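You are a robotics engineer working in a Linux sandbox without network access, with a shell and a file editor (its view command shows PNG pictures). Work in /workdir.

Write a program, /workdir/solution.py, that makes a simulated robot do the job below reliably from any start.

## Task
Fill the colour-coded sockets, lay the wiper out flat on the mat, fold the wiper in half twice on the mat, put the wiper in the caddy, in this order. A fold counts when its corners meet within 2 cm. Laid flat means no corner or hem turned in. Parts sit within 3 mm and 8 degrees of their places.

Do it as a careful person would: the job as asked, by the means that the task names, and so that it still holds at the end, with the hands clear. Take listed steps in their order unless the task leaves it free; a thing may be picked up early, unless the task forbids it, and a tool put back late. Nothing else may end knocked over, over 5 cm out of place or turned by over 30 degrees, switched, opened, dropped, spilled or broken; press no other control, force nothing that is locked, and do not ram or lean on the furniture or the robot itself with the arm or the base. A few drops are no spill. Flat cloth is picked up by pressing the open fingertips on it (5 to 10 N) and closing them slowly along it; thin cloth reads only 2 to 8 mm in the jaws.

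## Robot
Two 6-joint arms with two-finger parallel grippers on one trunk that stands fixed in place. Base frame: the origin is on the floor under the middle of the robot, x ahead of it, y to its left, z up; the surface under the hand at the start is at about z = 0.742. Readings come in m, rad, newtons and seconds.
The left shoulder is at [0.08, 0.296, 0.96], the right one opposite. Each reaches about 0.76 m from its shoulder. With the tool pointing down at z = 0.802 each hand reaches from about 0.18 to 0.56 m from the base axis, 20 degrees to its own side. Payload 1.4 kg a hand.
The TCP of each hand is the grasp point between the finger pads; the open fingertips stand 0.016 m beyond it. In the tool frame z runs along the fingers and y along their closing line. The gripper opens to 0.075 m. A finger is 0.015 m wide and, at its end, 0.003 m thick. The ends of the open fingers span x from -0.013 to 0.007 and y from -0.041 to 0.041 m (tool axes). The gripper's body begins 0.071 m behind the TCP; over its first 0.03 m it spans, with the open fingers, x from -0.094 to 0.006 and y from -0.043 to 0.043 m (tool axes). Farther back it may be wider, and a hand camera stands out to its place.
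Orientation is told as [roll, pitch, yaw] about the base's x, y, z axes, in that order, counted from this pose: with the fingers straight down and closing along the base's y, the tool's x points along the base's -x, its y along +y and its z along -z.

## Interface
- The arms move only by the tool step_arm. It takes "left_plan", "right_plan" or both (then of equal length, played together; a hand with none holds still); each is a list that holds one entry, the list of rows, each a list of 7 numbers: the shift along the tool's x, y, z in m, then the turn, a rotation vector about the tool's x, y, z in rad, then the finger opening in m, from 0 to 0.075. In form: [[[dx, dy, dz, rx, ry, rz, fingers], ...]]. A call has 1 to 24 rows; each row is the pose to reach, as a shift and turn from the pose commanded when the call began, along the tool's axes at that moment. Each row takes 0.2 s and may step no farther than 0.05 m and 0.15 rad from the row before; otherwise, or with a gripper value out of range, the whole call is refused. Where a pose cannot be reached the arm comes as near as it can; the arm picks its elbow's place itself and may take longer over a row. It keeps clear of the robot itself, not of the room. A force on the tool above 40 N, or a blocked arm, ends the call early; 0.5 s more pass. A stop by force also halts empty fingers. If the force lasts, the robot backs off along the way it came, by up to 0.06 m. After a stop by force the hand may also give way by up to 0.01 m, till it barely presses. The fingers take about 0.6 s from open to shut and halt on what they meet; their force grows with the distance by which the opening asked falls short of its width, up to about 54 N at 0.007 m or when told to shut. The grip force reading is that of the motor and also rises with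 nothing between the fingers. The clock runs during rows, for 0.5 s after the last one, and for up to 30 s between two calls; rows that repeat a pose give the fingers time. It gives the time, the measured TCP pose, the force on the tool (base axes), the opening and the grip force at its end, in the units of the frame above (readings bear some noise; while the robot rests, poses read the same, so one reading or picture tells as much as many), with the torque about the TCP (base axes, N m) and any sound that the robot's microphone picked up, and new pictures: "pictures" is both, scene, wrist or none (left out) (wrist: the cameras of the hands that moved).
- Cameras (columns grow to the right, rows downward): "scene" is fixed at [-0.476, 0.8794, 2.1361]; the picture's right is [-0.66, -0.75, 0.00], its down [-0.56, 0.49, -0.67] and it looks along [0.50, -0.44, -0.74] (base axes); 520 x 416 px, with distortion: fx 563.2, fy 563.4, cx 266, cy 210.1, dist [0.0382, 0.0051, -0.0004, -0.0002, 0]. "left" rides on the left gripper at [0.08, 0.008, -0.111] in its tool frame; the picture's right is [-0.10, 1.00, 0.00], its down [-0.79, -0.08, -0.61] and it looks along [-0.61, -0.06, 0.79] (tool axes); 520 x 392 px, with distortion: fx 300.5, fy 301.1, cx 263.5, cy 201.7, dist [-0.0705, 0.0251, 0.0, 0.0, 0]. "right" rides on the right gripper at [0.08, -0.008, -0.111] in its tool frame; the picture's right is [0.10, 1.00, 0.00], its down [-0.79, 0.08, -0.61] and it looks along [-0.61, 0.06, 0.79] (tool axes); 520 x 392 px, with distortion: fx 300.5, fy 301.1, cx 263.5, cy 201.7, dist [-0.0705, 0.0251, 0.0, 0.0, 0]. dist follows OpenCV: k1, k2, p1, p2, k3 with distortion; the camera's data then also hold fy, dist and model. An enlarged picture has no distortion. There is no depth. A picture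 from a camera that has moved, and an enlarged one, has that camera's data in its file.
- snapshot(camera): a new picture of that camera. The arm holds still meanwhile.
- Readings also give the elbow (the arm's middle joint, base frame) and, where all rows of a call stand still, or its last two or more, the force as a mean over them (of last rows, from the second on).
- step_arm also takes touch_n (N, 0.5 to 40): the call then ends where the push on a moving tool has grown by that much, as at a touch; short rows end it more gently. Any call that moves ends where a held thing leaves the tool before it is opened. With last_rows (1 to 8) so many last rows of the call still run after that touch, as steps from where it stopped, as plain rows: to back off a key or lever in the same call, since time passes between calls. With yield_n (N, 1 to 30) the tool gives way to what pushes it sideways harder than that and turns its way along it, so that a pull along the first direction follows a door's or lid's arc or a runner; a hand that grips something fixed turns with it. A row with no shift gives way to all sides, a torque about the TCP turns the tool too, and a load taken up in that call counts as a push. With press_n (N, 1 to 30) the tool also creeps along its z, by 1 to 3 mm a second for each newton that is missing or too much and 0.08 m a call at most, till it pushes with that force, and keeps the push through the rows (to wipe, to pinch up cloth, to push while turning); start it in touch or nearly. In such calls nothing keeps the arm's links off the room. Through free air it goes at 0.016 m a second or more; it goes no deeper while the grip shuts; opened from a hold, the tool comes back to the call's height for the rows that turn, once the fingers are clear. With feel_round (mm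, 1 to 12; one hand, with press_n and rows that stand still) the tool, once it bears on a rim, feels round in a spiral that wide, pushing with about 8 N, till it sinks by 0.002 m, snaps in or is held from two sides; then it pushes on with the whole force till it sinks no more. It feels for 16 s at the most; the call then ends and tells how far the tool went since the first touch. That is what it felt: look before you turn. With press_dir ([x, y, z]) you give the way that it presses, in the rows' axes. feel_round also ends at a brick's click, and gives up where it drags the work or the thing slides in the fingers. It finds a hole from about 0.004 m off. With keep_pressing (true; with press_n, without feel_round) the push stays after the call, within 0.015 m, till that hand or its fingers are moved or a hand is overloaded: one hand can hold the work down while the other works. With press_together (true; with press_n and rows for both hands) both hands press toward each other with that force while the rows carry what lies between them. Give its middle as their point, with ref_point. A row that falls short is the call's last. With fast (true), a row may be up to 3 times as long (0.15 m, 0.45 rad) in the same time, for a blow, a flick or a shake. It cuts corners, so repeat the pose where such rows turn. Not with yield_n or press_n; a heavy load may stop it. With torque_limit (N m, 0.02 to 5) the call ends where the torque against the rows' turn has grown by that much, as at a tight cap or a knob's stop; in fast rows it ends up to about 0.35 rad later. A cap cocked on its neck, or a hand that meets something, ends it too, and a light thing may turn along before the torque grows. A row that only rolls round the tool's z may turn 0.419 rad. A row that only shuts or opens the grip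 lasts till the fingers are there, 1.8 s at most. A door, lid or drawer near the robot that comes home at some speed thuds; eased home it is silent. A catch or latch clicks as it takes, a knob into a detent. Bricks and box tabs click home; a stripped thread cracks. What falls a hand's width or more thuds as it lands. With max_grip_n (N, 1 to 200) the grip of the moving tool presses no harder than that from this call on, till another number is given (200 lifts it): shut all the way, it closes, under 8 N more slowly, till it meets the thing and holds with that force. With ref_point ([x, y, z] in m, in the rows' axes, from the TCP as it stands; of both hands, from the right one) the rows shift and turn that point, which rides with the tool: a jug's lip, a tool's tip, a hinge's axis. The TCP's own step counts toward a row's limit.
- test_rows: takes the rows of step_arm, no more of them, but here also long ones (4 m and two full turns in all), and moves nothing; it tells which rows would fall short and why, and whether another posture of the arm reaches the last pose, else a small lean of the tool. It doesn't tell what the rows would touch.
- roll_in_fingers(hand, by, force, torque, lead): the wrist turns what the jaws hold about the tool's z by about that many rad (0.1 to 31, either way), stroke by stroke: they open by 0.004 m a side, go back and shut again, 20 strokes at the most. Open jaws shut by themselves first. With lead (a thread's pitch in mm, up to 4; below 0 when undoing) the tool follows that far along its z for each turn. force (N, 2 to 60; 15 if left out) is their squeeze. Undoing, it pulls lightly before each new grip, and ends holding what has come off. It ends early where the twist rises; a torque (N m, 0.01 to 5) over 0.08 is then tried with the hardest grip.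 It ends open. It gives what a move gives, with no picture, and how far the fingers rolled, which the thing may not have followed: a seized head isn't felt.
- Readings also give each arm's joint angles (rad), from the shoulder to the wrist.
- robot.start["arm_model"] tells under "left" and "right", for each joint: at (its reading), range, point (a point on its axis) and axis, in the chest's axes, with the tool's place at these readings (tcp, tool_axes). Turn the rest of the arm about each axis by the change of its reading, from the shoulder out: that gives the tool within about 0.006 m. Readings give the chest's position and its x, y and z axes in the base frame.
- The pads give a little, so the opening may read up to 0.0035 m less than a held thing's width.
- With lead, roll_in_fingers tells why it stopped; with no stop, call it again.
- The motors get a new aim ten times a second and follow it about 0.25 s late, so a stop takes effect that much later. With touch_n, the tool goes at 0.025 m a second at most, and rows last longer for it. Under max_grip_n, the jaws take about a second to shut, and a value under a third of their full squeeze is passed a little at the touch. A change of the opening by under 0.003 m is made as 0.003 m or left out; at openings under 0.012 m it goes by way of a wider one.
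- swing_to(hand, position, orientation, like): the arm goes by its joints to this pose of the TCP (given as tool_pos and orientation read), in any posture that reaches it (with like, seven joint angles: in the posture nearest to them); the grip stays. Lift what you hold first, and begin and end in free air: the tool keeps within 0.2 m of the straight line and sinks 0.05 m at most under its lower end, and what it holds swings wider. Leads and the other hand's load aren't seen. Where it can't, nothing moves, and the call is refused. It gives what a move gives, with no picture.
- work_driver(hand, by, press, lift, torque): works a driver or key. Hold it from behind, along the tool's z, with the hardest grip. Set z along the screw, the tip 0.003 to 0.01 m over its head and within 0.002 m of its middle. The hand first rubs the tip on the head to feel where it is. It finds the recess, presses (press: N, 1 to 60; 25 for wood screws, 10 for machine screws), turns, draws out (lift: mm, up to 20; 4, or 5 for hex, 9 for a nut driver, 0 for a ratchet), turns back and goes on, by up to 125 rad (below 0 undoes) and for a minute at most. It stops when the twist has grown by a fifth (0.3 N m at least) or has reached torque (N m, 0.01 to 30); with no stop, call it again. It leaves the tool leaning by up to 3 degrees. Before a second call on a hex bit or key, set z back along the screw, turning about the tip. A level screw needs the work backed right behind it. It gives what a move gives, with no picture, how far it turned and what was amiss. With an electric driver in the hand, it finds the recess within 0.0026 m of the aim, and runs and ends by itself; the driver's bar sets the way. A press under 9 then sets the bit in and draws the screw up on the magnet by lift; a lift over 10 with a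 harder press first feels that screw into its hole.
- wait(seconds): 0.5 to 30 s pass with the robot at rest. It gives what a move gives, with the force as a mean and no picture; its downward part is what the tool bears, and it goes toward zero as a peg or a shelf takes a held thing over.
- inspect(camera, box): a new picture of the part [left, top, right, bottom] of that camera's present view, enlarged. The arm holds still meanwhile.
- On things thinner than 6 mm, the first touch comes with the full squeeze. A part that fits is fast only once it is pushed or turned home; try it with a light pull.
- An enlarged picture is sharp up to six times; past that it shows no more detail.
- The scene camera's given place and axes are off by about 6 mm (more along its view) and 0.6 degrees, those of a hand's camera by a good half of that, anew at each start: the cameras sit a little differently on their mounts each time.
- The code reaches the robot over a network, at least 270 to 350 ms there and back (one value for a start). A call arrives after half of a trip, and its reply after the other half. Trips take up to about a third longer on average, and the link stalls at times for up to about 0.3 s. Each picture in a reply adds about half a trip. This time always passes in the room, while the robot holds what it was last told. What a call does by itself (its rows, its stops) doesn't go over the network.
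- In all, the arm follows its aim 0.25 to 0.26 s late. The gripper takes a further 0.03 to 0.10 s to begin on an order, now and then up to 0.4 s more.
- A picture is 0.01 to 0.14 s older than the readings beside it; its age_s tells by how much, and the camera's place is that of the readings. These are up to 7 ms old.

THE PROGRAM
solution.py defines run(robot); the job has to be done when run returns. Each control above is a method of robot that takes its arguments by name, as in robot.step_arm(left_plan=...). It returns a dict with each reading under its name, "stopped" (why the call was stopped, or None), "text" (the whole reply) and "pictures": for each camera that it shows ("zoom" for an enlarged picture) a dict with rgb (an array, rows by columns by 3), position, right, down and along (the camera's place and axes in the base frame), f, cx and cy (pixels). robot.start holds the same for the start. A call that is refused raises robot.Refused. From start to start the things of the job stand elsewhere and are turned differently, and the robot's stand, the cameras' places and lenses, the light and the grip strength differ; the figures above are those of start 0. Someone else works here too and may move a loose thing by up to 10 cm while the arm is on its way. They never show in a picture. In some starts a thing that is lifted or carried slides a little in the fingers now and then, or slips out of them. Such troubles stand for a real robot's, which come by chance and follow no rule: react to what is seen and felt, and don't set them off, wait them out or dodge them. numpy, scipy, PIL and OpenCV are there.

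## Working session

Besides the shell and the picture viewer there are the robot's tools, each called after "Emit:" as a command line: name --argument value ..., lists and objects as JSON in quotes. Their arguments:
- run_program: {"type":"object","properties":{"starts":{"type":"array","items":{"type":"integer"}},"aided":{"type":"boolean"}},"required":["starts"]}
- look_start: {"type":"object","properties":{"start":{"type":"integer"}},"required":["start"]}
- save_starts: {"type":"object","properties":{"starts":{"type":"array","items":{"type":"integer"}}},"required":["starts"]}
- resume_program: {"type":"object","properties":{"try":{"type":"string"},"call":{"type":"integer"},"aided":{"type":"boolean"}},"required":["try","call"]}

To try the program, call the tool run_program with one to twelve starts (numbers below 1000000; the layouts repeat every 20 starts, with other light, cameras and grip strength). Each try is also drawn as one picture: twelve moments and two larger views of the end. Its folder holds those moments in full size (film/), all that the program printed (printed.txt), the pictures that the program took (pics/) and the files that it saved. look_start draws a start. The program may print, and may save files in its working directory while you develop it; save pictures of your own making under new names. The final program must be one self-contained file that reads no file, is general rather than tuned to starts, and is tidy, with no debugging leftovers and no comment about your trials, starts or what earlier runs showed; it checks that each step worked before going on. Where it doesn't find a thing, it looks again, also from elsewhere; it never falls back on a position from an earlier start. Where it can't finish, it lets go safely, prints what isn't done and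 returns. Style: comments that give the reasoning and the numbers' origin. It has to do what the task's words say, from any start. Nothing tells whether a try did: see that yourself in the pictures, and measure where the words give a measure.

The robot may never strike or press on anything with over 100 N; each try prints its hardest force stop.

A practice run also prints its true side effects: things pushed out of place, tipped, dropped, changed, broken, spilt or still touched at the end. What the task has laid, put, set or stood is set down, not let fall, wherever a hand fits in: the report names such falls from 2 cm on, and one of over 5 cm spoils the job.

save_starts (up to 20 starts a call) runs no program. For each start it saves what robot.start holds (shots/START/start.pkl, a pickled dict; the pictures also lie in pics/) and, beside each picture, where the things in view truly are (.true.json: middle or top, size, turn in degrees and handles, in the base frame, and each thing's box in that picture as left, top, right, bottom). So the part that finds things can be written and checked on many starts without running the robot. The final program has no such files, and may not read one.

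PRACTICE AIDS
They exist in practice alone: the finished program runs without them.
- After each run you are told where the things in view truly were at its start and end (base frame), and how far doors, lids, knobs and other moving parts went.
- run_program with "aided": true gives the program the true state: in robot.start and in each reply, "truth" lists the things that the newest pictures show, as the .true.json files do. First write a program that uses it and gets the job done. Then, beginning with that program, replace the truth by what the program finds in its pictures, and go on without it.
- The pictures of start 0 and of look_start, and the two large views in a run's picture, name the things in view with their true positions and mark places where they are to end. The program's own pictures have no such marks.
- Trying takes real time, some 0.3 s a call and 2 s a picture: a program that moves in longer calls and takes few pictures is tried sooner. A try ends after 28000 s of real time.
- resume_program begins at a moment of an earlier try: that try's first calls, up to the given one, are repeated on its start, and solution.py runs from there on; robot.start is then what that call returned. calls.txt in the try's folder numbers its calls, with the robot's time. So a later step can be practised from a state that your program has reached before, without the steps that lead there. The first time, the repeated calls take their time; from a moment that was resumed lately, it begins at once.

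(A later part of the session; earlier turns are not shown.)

```bash
cd /workdir && cat src/55_kitting.py
```

```text
# ---------------------------------------------------------------------------------------------
# Step 1: the parts go into their sockets, by the left hand
# ---------------------------------------------------------------------------------------------

GRIP_HEIGHT = 0.029     # fingertips above a part's foot: 9 mm are left over the strip when it is home
GRIP_AHEAD = 0.004      # the pads' middle lies this far ahead of the fingertips' line
ABOVE_PARTS = 0.85      # fingertips at this height clear the tallest part, even in its socket


class Kitting:
    def __init__(self, rig):
        self.rig, self.arm = rig, rig.left
        self.parts, self.caddy = kit(), Caddy()
        self.held = None        # the part in the fingers,
        self.in_hand = None     # and its foot and axis in their frame
        self.glimpses = []      # pictures from places where a part was not as expected
        self.chance = np.random.default_rng(0)

    def floor_at(self, xy):
        if self.caddy.within(CADDY_BOX, xy):
            return TRAY_Z if self.caddy.within(TRAY_BOX, xy) else STRIP_Z
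        return MAT_Z if (np.abs(xy[:2] - self.rig.mat) < MAT_HALF).all() else TABLE_Z

    def things(self, but=None):
        """Points on the parts, to keep clear of."""
        return np.reshape([part.surface() for part in self.parts if part is not but and part.foot is not None], (-1, 3))

    def survey(self):
        """Finds the caddy and all the parts; if some are missing, it looks from more places."""
        arm, caddy = self.arm, self.caddy
        cameras, self.glimpses = self.glimpses, []
        rounds = [[(0.2, 0.3, 0.95, 0), (0.31, 0.37, 0.95, 0), (0.39, 0.3, 0.94, 0)],
                  [(0.3, 0.15, 0.95, -0.9), (0.22, 0.2, 0.94, -1.5), (0.24, 0.46, 0.94, 1.1), (0.37, 0.45, 0.94, 0.6)],
                  [(0.42, 0.1, 0.93, -0.4), (0.3, -0.03, 0.94, -0.9), (0.22, 0.4, 0.9, -1.2), (0.46, 0.36, 0.9, 0)]]
        for views in rounds:
            for x, y, z, yaw in views:
                p = np.array([x, y, z])
                self.rig.fly({arm: (p, tool(yaw, arm.least_tilt([p], yaw)), OPEN)}, hold=1)
                cameras.append(self.rig.look(arm))
            if not (any([caddy.sight(camera) for camera in cameras]) if caddy.slots else caddy.read_code(cameras)):
                continue
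            for part in self.parts:
                part.seated = self.in_socket(part, cameras)
                home = at(caddy.socket(part), TRAY_Z), UP
                part.foot, part.axis = home if part.seated else part.locate(cameras, self.floor_at)
            # A part that seems to lie may only be seen badly, so that calls for the second round too.
            if all(part.foot is not None and (part.axis[2] > 0.7 or len(cameras) > 5) for part in self.parts):
                return
        if caddy.slots is None:
            raise Unfinished("the caddy's sockets are nowhere to be seen")

    def in_socket(self, part, cameras):
        """Whether pictures show a part standing sunk in its socket."""
        foot, votes = at(self.caddy.socket(part), TRAY_Z), []
        for camera in cameras:
            # Standing on the strip instead, it would show 2 cm higher and longer.
            match, in_view, _ = part.sunk().overlap(camera, foot, UP)
            votes.append(in_view * np.array([1, match, part.overlap(camera, at(foot, STRIP_Z), UP)[0]]))
        seen, home, proud = np.sum(votes, axis=0)
        # Seated parts give 0.45 to 0.85, one that lies across its socket up to 0.5.  What was felt decides between.
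        return home > 0.35 * seen - 0.01 if part.seated else home > max(0.55 * seen, 0.3, proud - 0.08 * seen)

    def close_up(self, point, half=110):
        """An enlarged picture round a point."""
        half = np.array([half, 0.75 * half])
        middle = np.clip(self.arm.camera_at(*self.arm.pose).pixel(point), half, self.arm.lens.clear.shape[::-1] - half)
        return self.rig.look(self.arm, np.r_[middle - half, middle + half])

    def hover(self, part, tips, opening, yaws):
        """Goes above a part, turned for an easy grip with a free view, and finds it anew from there."""
        arm, others, options = self.arm, self.things(part), []
        above = at(tips, ABOVE_PARTS)
        # Close to the deck the wrist has room only if the hand leans away from it.
        for lean in (0, 0.28) if tips[0] < DECK[0] + 0.1 else (0,):
            for yaw in yaws:
                tilt = arm.least_tilt([tips, above], yaw)
                R = turn([0, lean, 0]) @ tool(yaw, tilt)
                eye = arm.camera_at(above, R).p
                past_deck = np.interp(DECK[1], [TABLE_Z, eye[2]], [tips[0] - part.radius, eye[0]]) - DECK[0]
                room = min([hand_room(tips + up * UP, R, opening, others) for up in (0, 0.02, 0.04)] + [0.012])
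                # A hemmed-in part is taken only when waiting for its neighbours to go hasn't helped.
                if tilt < 0.46 and (room > 0.002 or part.mishaps > 4):
                    # Chance decides between equals, so a second try is not the same as the first.
                    options.append((200 * room + 20 * min(past_deck, 0) - 2 * (tilt + lean) - 0.1 * abs(yaw - 0.3)
                                    - 2 * lean * abs(np.sin(yaw)) + 0.3 * self.chance.random() * part.mishaps, yaw, R))
        for _, yaw, R in sorted(options, key=lambda option: -option[0]):
            if self.rig.allows(arm, [(above, R), (tips - [0.006, 0, 0], R)]):
                self.rig.fly({arm: (above, R, opening)}, hold=1)
                self.find_again(part)
                return yaw, R
        part.mishaps = max(part.mishaps, 4)
        raise Unfinished(f"the {part.name} is out of reach")

    def find_again(self, part):
        camera = self.close_up(part.foot + part.middle * part.axis)
        fits = [part.refined(camera, part.foot, part.axis, 0.015)]
        if part.axis[2] < 0.7:      # from afar, a lying part can be seen end for end
            fits.append(part.refined(camera, part.foot + 2 * part.middle * part.axis, -part.axis, 0.015))
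        score, foot, axis = max(fits, key=lambda fit: fit[0] + part.stands_out(camera, *fit[1:]))
        if score < 0.45:
            self.glimpses = [self.rig.look(self.arm)]
            raise Unfinished(f"the {part.name} is no longer where it was")
        part.foot, part.axis = foot, axis

    def take(self, part, tips, R):
        """Goes straight down round a part and grips it.  The arm's lag, read part way, is made up for."""
        arm = self.arm
        lag = np.zeros(2)
        for height in (0.045, 0.02, -0.001):
            self.rig.fly({arm: (tips + at(lag, height), R, None)}, pace=0.015)
            lag += 0.7 * (tips - arm.pose[0])[:2]
        self.rig.grip({arm: 0.0})
        if not -0.005 < arm.width - 2 * part.radius < 0.002:        # the pads give by up to 3.5 mm
            raise Unfinished(f"the fingers didn't close on the {part.name}")
        p, R = arm.pose
        # The fingers have pushed it to the middle between them and squared it to their pads.
        self.held, self.in_hand = part, (R.T @ (part.foot - p) * [1, 0, 1], unit(R.T @ part.axis * [1, 0, 1]))

    def holding(self, foot, yaw):
        """The hand's pose that holds the part upright with its foot at a place."""
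        in_hand, axis = self.in_hand
        R = tool(yaw, np.arctan2(-axis[0], -axis[2]))
        return foot - R @ in_hand, R, 0.0

    def held_pose(self):
        p, R = self.arm.pose
        return p + R @ self.in_hand[0], R @ self.in_hand[1]

    def check_hold(self, stopped):
        part = self.held
        if self.arm.width < part.radius:
            self.held = None
            raise Unfinished(f"the {part.name} slipped from the fingers")
        if stopped:
            raise Unfinished(f"a move with the {part.name} was cut short: {stopped}")

    def carry(self, goal):
        """Takes the hand to a pose, with the held part no higher than the things on the way call for."""
        part, start, others = self.held, self.arm.pose, self.things(self.held)
        count = int(max(dist(start[0][:2], goal[0][:2]) / 0.012, np.linalg.norm(rotvec(start[1].T @ goal[1])) / 0.1))
        poses = [between(start, goal, share) for share in np.linspace(0, 1, count + 2)]
        for p, R in poses:
            ends = p + (self.in_hand[0] + [[0], [0.5 * part.height], [part.height]] * self.in_hand[1]) @ R.T
            lowest = ends[:, 2].min() - part.radius * np.hypot(*(R @ self.in_hand[1])[:2])
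            floor = STRIP_Z if self.caddy.within(CADDY_BOX, ends, 0.035).any() else MAT_Z
            below = dist(others[:, None, :2], ends[:, :2]).min(1) < part.radius + 0.012
            p[2] += others[below, 2].max(initial=floor) + 0.012 - lowest
            while hand_room(p, R, 2 * part.radius, others) < 0.007:
                p[2] += 0.005
        heights = ndimage.maximum_filter1d([p[2] for p, _ in poses], 3)
        way = [start] + [(at(p, z), R) for (p, R), z in zip(poses, heights)] + [goal]
        self.check_hold(self.rig.follow({self.arm: [(*pose, 0.0) for pose in glide(way, 0.018)]}))

    def set_down(self, goal):
        """Carries the held part to where the hand at this pose rests it on its floor, and lets go."""
        arm, part = self.arm, self.held
        p, R = goal[:2]
        self.carry((p + 0.012 * UP, R))
        self.check_hold(self.rig.move({arm: (p - 0.003 * UP, R, 0.0)}, pace=0.006))
        foot, axis = self.held_pose()
        part.foot, part.axis = foot, UP if axis[2] > 0.7 else unit(at(axis, 0))
        self.let_go(0.016)

    def let_go(self, spare):
        arm = self.arm
        self.rig.grip({arm: 2 * self.held.radius + spare})
        self.held = None
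        self.rise()

    def rise(self):
        """Up until the fingers are clear of everything."""
        if self.arm.pose[0][2] < ABOVE_PARTS - 0.005:
            self.rig.withdraw([self.arm], ABOVE_PARTS, pace=0.02)

    def sight_socket(self):
        """Measures the caddy from close by, and returns the picture."""
        caddy = self.caddy
        camera = self.close_up(at(caddy.socket(self.held), STRIP_Z + 0.005), 130)

        def labels():
            return fit_edges(camera, caddy.wire, [*caddy.origin, caddy.yaw], [0.004, 0.004, 0.02], [0.004, 0.002, 0.001])

        caddy.sight(camera)
        x, share = labels()
        if share < 0.5 and caddy.sight(self.rig.look(self.arm)):
            x, share = labels()
        if share < 0.5:
            raise Unfinished("the caddy is no longer where it was")
        caddy.origin, caddy.yaw = x[:2], x[2]
        return camera

    def sight_hold(self, camera, slid):
        """Measures how the part now sits in the fingers, given how far it is known to have slid up."""
        part, (p, R), (foot, axis) = self.held, self.arm.pose, self.held_pose()

        def pose(x):    # slid along itself, swung about the closing line, and shifted across the pads
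            swung = turn(R[:, 1] * x[1]) @ axis
            return foot + 0.036 * (axis - swung) + x[0] * swung + x[2] * R[:, 1] + x[3] * np.cross(R[:, 1], axis), swung

        def fit(slide, swing, spread):
            return fit_edges(camera, lambda x: part.wire(camera, *pose(x)), [slide, swing, 0, 0], spread,
                             [0.003, 0.0015, 0.001])

        # One picture hardly tells a slide from a shift, so the part is taken to sit as before while that fits.
        y, share = fit(slid, 0, [0.0002, 0.01, 0.0007, 0.002])
        if share < 0.65:
            guesses = [(slide, swing) for slide in (0, -0.005, -0.01) for swing in (0, 0.15, -0.15)] + [(-0.015, 0)]
            other, better = max((fit(*guess, [0.003, 0.05, 0.0007, 0.001]) for guess in guesses), key=lambda fit: fit[1])
            if better > share + 0.12:
                y, share = other, better
        if share < 0.4:
            raise Unfinished(f"the {part.name} has shifted too far in the fingers")
        foot, axis = pose(y)
        self.in_hand = R.T @ (foot - p), R.T @ axis

    def insert(self, part):
        """Puts the held part into its socket, which has only 0.8 mm to spare on each side."""
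        arm, caddy = self.arm, self.caddy
        # Turned by 0.9 rad toward the empty side, the fingers pass in front of the neighbour.
        options = []
        for yaw in caddy.yaw + np.arange(-1.5, 1.6, 0.15):
            p, R, _ = self.holding(at(caddy.socket(part), TRAY_Z), yaw)
            room = min(hand_room(p, R, 2 * part.radius + 0.006, self.things(part)), 0.007)
            options.append((room + 0.1 * min(arm.ease(at(p, ABOVE_PARTS), R), 0.05) - 1e-4 * abs(yaw - 0.3), yaw))
        yaw = max(options)[1]

        def go(offset, *heights):
            """Takes the foot through heights over the rim; returns how far it then is from the socket's mouth."""
            poses = [self.holding(at(caddy.socket(part) + offset, STRIP_Z + height), yaw) for height in heights]
            self.check_hold(self.rig.follow({arm: poses}))
            return self.held_pose()[0] - at(caddy.socket(part), STRIP_Z)

        slid = 0.0
        for attempt in range(8):
            # Over the dark hole the foot's edge wouldn't show, so it is measured over the tray's edge.
            self.carry(self.holding(at(caddy.socket(part) + 0.028 * heading(caddy.yaw), STRIP_Z + 0.016), yaw)[:2])
            self.sight_hold(self.sight_socket(), slid)
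            # If measuring twice hasn't helped, the aim goes round the measured place.
            aim = 0.0012 * heading(2.4 * attempt) * (attempt > 1)
            go(0.014 * heading(caddy.yaw), 0.016)
            lag = aim - go(aim, 0.016, 0.016, 0.011, 0.006)[:2]
            self.sight_socket()
            # Friction leaves the hand a millimetre or two off, but alike each time it comes down alike.
            descent = 0.012, 0.012, 0.008, 0.004
            for _ in range(4):
                miss = aim - go(aim + lag, *descent, 0.001)[:2]
                if dist(miss, 0) < 0.0005:
                    break
                lag += 0.8 * miss
            else:
                go(aim + lag, *descent)
            # Pressed on the rim with 6 N, the soft arm still reads 3 to 5 mm deep; in the hole, 10 or more.
            depth = -go(aim + lag, -0.002, -0.005, -0.009, -0.013)[2]
            if depth > 0.008 and -go(aim + lag, -0.018, -0.023)[2] > 0.016:
                part.foot, part.axis, part.seated = at(caddy.socket(part), TRAY_Z), UP, True
                self.let_go(0.006)
                part.seated = self.in_socket(part, [self.rig.look(arm)])
                return
            slid = depth - 0.004 if abs(depth - 0.004) > 0.002 else 0.0
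            go(aim + lag, 0.0, 0.008, 0.016)
        raise Unfinished(f"the {part.name} won't go into its socket")

    def pick(self, part):
        """Takes a standing part from above."""
        height = part.foot[2] + GRIP_HEIGHT
        yaw, R = self.hover(part, at(part.foot, height), 2 * part.radius + 0.02, np.arange(-1.8, 1.9, 0.2))
        self.take(part, at(part.foot[:2] - GRIP_AHEAD * heading(yaw), height), R)

    def free_spot(self):
        """A place on the mat, in easy reach and away from the parts."""
        near = max(self.rig.mat[0] - 0.16, DECK[0] + 0.16)      # a hand that leans back has to clear the deck
        spots = [np.array([near + x, self.rig.mat[1] + y]) for y in (0.11, 0.04) for x in (0, 0.06)]
        return max(spots, key=lambda spot: dist(self.things(self.held)[:, :2], spot).min(initial=0.1))

    def stand_up(self, part):
        """Stands a fallen part on its foot.  That takes room, so it is first laid out on the mat."""
        arm, opening = self.arm, 2 * part.radius + 0.016

        def tips(height):
            return part.foot + 0.031 * part.axis + (height - part.radius) * UP

        def nearest(yaw):
            return yaw + wrap(angle_of(part.axis) - yaw, np.pi)

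        along = wrap(angle_of(part.axis) + np.array([0, np.pi]))
        yaw, R = self.hover(part, tips(0.004), opening, along)
        self.take(part, tips(0.004), turn((nearest(yaw) - yaw) * UP) @ R)
        # Facing across its arm, the hand can lean far forward and far back.
        spot, (_, R) = self.free_spot(), arm.pose
        sideways = arm.outward(spot) + np.pi / 2
        facing = sideways if part.axis[:2] @ heading(yaw) < 0 else sideways - np.pi
        self.carry((at(arm.pose[0], arm.pose[0][2] + 0.012), R))
        halfway = turn(wrap(arm.outward(spot) - yaw) * UP) @ R
        self.carry((at(spot, MAT_Z + 0.02), halfway))
        self.set_down((at(spot, MAT_Z + 0.004), turn(wrap(facing - yaw) * UP) @ R))

        # Gripped with the fingers leaning 45 degrees toward its foot, it is upright when they lean as far back.
        self.rig.fly({arm: (at(spot, ABOVE_PARTS), tool(arm.outward(spot)), opening)})
        self.rig.fly({arm: (at(spot, ABOVE_PARTS), tool(sideways), opening)}, hold=1)
        part.foot[2] = MAT_Z + part.radius
        self.find_again(part)
        yaw = nearest(sideways)
        if part.axis[:2] @ heading(yaw) > 0:
            raise Unfinished(f"the {part.name} lies the other way round")
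        self.rig.fly({arm: (tips(0.06), tool(yaw, 0.78), opening)})
        self.take(part, tips(0.008), tool(yaw, 0.78))
        upright = self.holding(at(spot, MAT_Z), yaw)
        for goal in ((tips(0.055), arm.pose[1], 0.0), (upright[0] + 0.02 * UP, *upright[1:])):
            self.check_hold(self.rig.move({arm: goal}, pace=0.015))
        self.set_down(upright)
        part.foot[2] = MAT_Z
        self.rig.fly({arm: (at(spot, ABOVE_PARTS), tool(yaw), None)})

    def fill(self, part):
        if part.foot is None:
            raise Unfinished(f"the {part.name} is nowhere to be seen")
        if part.axis[2] < 0.7:
            self.stand_up(part)
        self.pick(part)
        self.insert(part)
        if not part.seated:
            raise Unfinished(f"the {part.name} doesn't show in its socket")

    def recover(self):
        """After a mishap: stands or lays what is still held on the mat, and gets the hand clear."""
        arm = self.arm
        if self.held and arm.width > self.held.radius:
            p, R = arm.pose
            foot, axis = self.held_pose()
            lowest = foot[2] - self.held.radius * np.hypot(*axis[:2])
            self.set_down((at(self.free_spot(), MAT_Z + p[2] - lowest), R))
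        self.held = None
        if arm.width > 0.003:
            self.rig.grip({arm: min(arm.width + 0.007, OPEN)})
        self.rise()
        self.rig.robot.wait(seconds=2)      # a fallen part has to come to rest

    def run(self):
        """Fills the sockets that are still empty."""
        shaken, part = False, None
        for _ in range(30):
            try:
                if shaken:
                    self.recover()
                if shaken or part is None:
                    self.survey()
                shaken, left = False, [part for part in self.parts if not part.seated]
                if not left:
                    return
                # Along the row, so that each part has a neighbour on one side only; a troublesome one waits.
                part = min(left, key=lambda part: (part.mishaps // 5, self.caddy.slots[part.colour]))
                if part.mishaps >= 10:
                    break
                self.fill(part)
            except Unfinished as mishap:
                print(f"trying again: {mishap}")
                shaken = True
                if part:
                    part.mishaps += 1
        raise Unfinished("not in their sockets: " + ", ".join(part.name for part in self.parts if not part.seated))
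```

```bash
cd /workdir && sed -n 20,202p src/50_parts.py; sed -n 235,270p src/50_parts.py
```

```text
        self.mishaps = 0

    def circles(self, camera, foot, axis, angles):
        """Points on all rings, at angles counted from the side that faces the camera."""
        side = unit(np.cross(axis, camera.p - foot))
        spokes = np.cos(angles)[..., None] * np.cross(side, axis) + np.sin(angles)[..., None] * side
        return foot + self.rings[:, :1, None] * axis + self.rings[:, 1:, None] * spokes

    def wire(self, camera, foot, axis):
        """Its outline and the near halves of its rings, as fit_edges takes them."""
        away = np.linalg.norm(np.cross(axis, camera.p - foot))
        rim = np.arccos(np.minimum(self.rings[:, 1:] / away, 0.9))       # where the view grazes each ring
        arcs = [self.circles(camera, foot, axis, rim * np.linspace(-0.9, 0.9, 17) + d)[self.crisp] for d in (0, 0.01)]
        sides = self.circles(camera, foot, axis, rim * [-1, 1])
        edges = [[points.reshape(-1, 3) for points in arcs]]
        for i, length in enumerate(np.diff(self.rings[:, 0])):
            shares = np.linspace(0, 1, int(length / 0.002) + 2)[1:-1, None, None]
            edges.append([(sides[i] + (shares + d) * (sides[i + 1] - sides[i])).reshape(-1, 3) for d in (0, 0.01)])
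        return tuple(np.concatenate(points) for points in zip(*edges))

    def surface(self):
        """Points about 1 cm apart on the part where it now is."""
        heights = np.linspace(0, self.height, 9)
        radii = np.interp(heights, *self.rings.T)
        side = unit(np.cross(self.axis, [0.3, 0.5, 0.8]))
        spokes = turn(np.linspace(0, 2 * np.pi, 10, endpoint=False)[:, None] * self.axis) @ side
        spokes = np.r_[spokes, np.zeros((1, 3))]
        return (self.foot + heights[:, None, None] * self.axis + radii[:, None, None] * spokes).reshape(-1, 3)

    def sunk(self):
        """What shows of it when it stands in its socket."""
        other = copy.copy(self)
        other.rings = np.maximum(self.rings, [STRIP_Z - TRAY_Z, 0])
        return other

    def overlap(self, camera, foot, axis):
        """How well (0 to 1) a pose explains where a picture shows this part's colour.

        Also gives the share of the part that is in view, and the shift (pixels) that would help.
        """
        if not hasattr(camera, "colours"):
            camera.colours = colour_masks(camera.rgb)
        rings = camera.pixel(self.circles(camera, foot, axis, np.linspace(0, 2 * np.pi, 12, endpoint=False)))
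        margin = 0.3 * np.ptp(rings[0], axis=0).max()
        low = np.clip(rings.min((0, 1)) - margin, 0, camera.clear.shape[::-1]).astype(int)
        high = np.clip(rings.max((0, 1)) + margin, 0, camera.clear.shape[::-1]).astype(int)
        if not camera.inside(rings).any():
            return 0.0, 0.0, np.zeros(2)
        drawn = np.zeros((high - low)[::-1], np.uint8)
        for i in range(len(self.paint))[::1 if (camera.p - foot) @ axis > self.middle else -1]:    # far ones first
            hull = cv2.convexHull(np.round((rings[i:i + 2].reshape(-1, 2) - low) * 16).astype(np.int32))
            cv2.fillConvexPoly(drawn, hull, self.paint[i], shift=4)
        window = np.s_[low[1]:high[1], low[0]:high[0]]
        counts = camera.clear[window] & (drawn != 2)
        expected, seen = counts & (drawn == 1), counts & camera.colours[self.colour][window]
        pieces = ndimage.label(seen)[0]
        touching = np.unique(pieces[seen & (drawn > 0)])
        if len(touching):       # a patch that stands apart is another thing, such as the socket's label
            seen = np.isin(pieces, touching)
        in_view = sample(camera.clear, rings).mean() ** 2
        if not expected.any() or not seen.any():
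            return 0.0, in_view, np.zeros(2)
        # The best shift lays the most of the colour where it belongs.
        half = np.array(drawn.shape) // 3
        pattern = np.float32([0, 1, 0.4])[drawn]
        fits = cv2.matchTemplate(np.pad(seen, np.c_[half, half]).astype(np.float32), pattern, cv2.TM_CCORR)
        shift = (np.argwhere(fits > 0.98 * fits.max()).mean(0) - half)[::-1]
        return (expected & seen).sum() / (expected | seen).sum(), in_view, shift

    def pose_at(self, xy, floor, direction=None):
        """Standing at xy, or lying with its coloured middle there and its top toward a direction."""
        if direction is None:
            return at(xy, floor), UP
        axis = at(heading(direction), 0)
        return at(xy, floor + self.radius) - self.middle * axis, axis

    def centred(self, camera, foot, axis, limit):
        """Slides a pose level, by `limit` at most, onto the colour in a picture: (match, in view, foot)."""
        middle = start = foot + self.middle * axis
        for rounds in range(3):
            match, in_view, shift = self.overlap(camera, middle - self.middle * axis, axis)
            if match < 0.05 or rounds == 2:
                return match, in_view, middle - self.middle * axis
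            step = at(camera.on_plane(camera.pixel(middle) + shift, start[2]) - start[:2], 0)
            middle = start + step * min(1, limit / (np.linalg.norm(step) + 1e-9))

    def refined(self, camera, foot, axis, limit=0.006):
        """A nearly known pose on a level floor, fitted to one picture: (score, foot, axis)."""
        foot = self.centred(camera, foot, axis, limit)[2]
        middle = self.middle * axis

        def pose(x):
            turned = turn([0, 0, x[2]])
            return foot + [x[0], x[1], 0] + middle - turned @ middle, turned @ axis

        x, share = fit_edges(camera, lambda x: self.wire(camera, *pose(x)), [0, 0, 0], [0.003, 0.003, 0.2],
                             [0.004, 0.002, 0.001])
        return (self.overlap(camera, *pose(x))[0] + share) / 2, *pose(x)

    def stands_out(self, camera, foot, axis):
        """How much its unpainted sections differ from its paint and from the floor: little, if the pose is end for end."""
        rings = self.circles(camera, foot, axis, np.linspace(-0.6, 0.6, 5))
        points, painted = np.linspace(rings[:-1], rings[1:], 7, axis=1)[:, 1:-1], np.equal(self.paint, 1)
        beside = (self.radius + 0.008) * unit(np.cross(axis, camera.p - foot))
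        own, *floors = (camera.sample(shades(camera), points[~painted] + k * beside) for k in (0, -1, 1))
        paint = np.median(camera.sample(shades(camera), points[painted]), (0, 1, 2))
        return np.min([dist(own, other) for other in (paint, *floors)], 0).mean()

    def locate(self, cameras, floor_at):
        """The pose, standing or lying, that agrees best with all the pictures; two Nones if none does.

        From one place a standing part can look like a lying one; from two it can't.
        """
        matches = []
        for camera in cameras:
            self.overlap(camera, camera.p + camera.R[:, 2], UP)
            mask = opened(camera.colours[self.colour] & camera.clear, 1)
            _, _, stats, middles = cv2.connectedComponentsWithStats(mask.astype(np.uint8))
            for area, pixel in zip(stats[1:, cv2.CC_STAT_AREA], middles[1:]):
                distance = dist(at(camera.on_plane(pixel, TABLE_Z), TABLE_Z), camera.p)
                # The colour shows over 1.5 to 30 square cm, whichever way a part faces.
                if distance > 0.6 or not 1.5e-4 < area * (distance / camera.f) ** 2 < 30e-4:
                    continue
                for floor in {floor_at(camera.on_plane(pixel, TABLE_Z + z)) for z in (0.01, 0.025, 0.04)}:
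                    for direction in (None, *np.arange(0, 2 * np.pi, np.pi / 8)):
                        xy = camera.on_plane(pixel, floor + (self.middle if direction is None else self.radius))
                        foot, axis = self.pose_at(xy, floor, direction)
                        match, in_view, foot = self.centred(camera, foot, axis, 0.02)
                        borne = any(floor_at(foot + share * self.height * axis) == floor for share in (0.35, 0.6))
                        if match > 0.35 and in_view > 0.5 and borne:
                            # Views agree to 5 mm.  A pose that few of them show starts with a doubt.
                            votes = [self.centred(other, foot, axis, 0.005)[:2] for other in cameras] + [(0.3, 0.4)]
                            votes, weights = np.transpose(votes)
                            matches.append((votes @ weights / weights.sum() + 0.1 * axis[2], camera, foot, axis))
        # The colour alone doesn't tell top from foot; the edges of the whole shape do.
        fits = []
        for agreement, camera, foot, axis in sorted(matches, key=lambda match: -match[0])[:6]:
            score, foot, axis = self.refined(camera, foot, axis)
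            fits.append((agreement + score, foot, axis))
        score, foot, axis = max(fits, key=lambda fit: fit[0], default=(0, None, None))
        return (foot, axis) if score > 0.95 else (None, None)       # true matches reach 1.2 to 1.8


def kit():
    """The five parts, measured in close pictures (mm)."""
    gauge = [(0, 9.9), (44, 9.9), (45, 5.5), (65, 5.5)], (1, 1, 0), [0, 1, 3]
    return [Part("wax stick", "blue", [(0, 11.4), (34.7, 11.4), (61, 11.4)], (0, 1), [0, 1, 2]),
            Part("red gauge", "red", *gauge), Part("green gauge", "green", *gauge),
            Part("tip brush", "brown", [(0, 11), (48.5, 11), (49.5, 8), (71, 9.7)], (1, 1, 2), [0, 1]),
            Part("oil dropper", "yellow", [(0, 13.5), (24, 13.5), (44, 13.5), (52, 13.5), (63, 6.5), (84, 2.7)],
                 (1, 2, 1, 1, 0), [0, 4])]


STRIP_Z = TABLE_Z + 0.024       # the top of the socket strip and of the tray's rim
TRAY_Z = TABLE_Z + 0.004        # the floor of the tray and of the sockets
PITCH = 0.04
LABEL_HALF = np.array([0.005, 0.013])
LABEL_AHEAD = -0.024            # from its socket, along the caddy
CADDY_BOX = np.array([[-0.033, -0.108], [0.297, 0.108]])    # from the middle socket: along, across
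TRAY_BOX = np.array([[0.031, -0.1], [0.289, 0.1]])


def find_labels(camera):
    """The colour labels in a picture, as (colour, place, direction of the long side)."""
    points = plane_grid(camera.on_plane(camera.pixel(camera.p + camera.R[:, 2]), STRIP_Z), 0.3, 0.001)
    pixels = camera.pixel(at(points, STRIP_Z)).astype(np.float32)
    a, b = tints(cv2.remap(camera.rgb, pixels, None, cv2.INTER_LINEAR))
    seen = cv2.remap(camera.clear.astype(np.uint8), pixels, None, cv2.INTER_NEAREST) > 0
    pieces = ndimage.label(opened((np.hypot(a, b) > 0.2) & seen, 1))[0]
    labels = []
    for number, window in enumerate(ndimage.find_objects(pieces), 1):
        piece = pieces[window] == number
        if 170 < piece.sum() < 400:         # 26 by 10 mm, give or take the blur
            spots = points[window][piece]
            spread, axes = np.linalg.eigh(np.cov(spots.T))
            if np.all(np.abs(np.sqrt(3 * spread) - LABEL_HALF) < 0.0017) and piece.sum() > 1e7 * np.sqrt(spread.prod()):
                u, v = np.median(a[window][piece]), np.median(b[window][piece])
                colour = "blue" if v < -0.15 else "green" if u < 0 else "red" if u > v else \
                    "yellow" if v > 0.58 else "brown"
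                labels.append((colour, spots.mean(0), axes[:, 1]))
    return labels


            if sorted(row.values()) == [-2, -1, 0, 1, 2]:
                self.slots = row
                return any([self.sight(camera) for camera in cameras])
        return False

    def sight(self, camera):
        """Takes the pose from a picture that shows two labels or more; says whether it did."""
        labels = find_labels(camera)
        poses = []
        for colour, place, along in labels:
            for other, there, _ in labels:
                gap = (self.slots[other] - self.slots[colour]) * PITCH
                if gap > 0 and abs(dist(place, there) - gap) < 0.004 and abs(unit(there - place) @ along) > 0.97:
                    yaw = angle_of(there - place) - np.pi / 2
                    poses.append((gap, *self.place([-LABEL_AHEAD, -self.slots[colour] * PITCH], (*place, yaw)), yaw))
        if not poses:
            return False
        *origin, self.yaw = max(poses)[1:]
        self.origin = np.array(origin)
        return True

    def wire(self, pose):
        """The outlines of the labels, as fit_edges takes them."""
        corners = LABEL_HALF * [[-1, -1], [-1, 1], [1, 1], [1, -1], [-1, -1]]
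        ring = np.concatenate([np.linspace(a, b, count)[1:-1]
                               for a, b, count in zip(corners, corners[1:], (12, 7, 12, 7))])
        onward = ring + 0.001 * (np.abs(ring) < LABEL_HALF - 1e-6)
        middles = np.array([[[LABEL_AHEAD, slot * PITCH]] for slot in self.slots.values()])
        return tuple(at(self.place((middles + points).reshape(-1, 2), pose), STRIP_Z) for points in (ring, onward))
```

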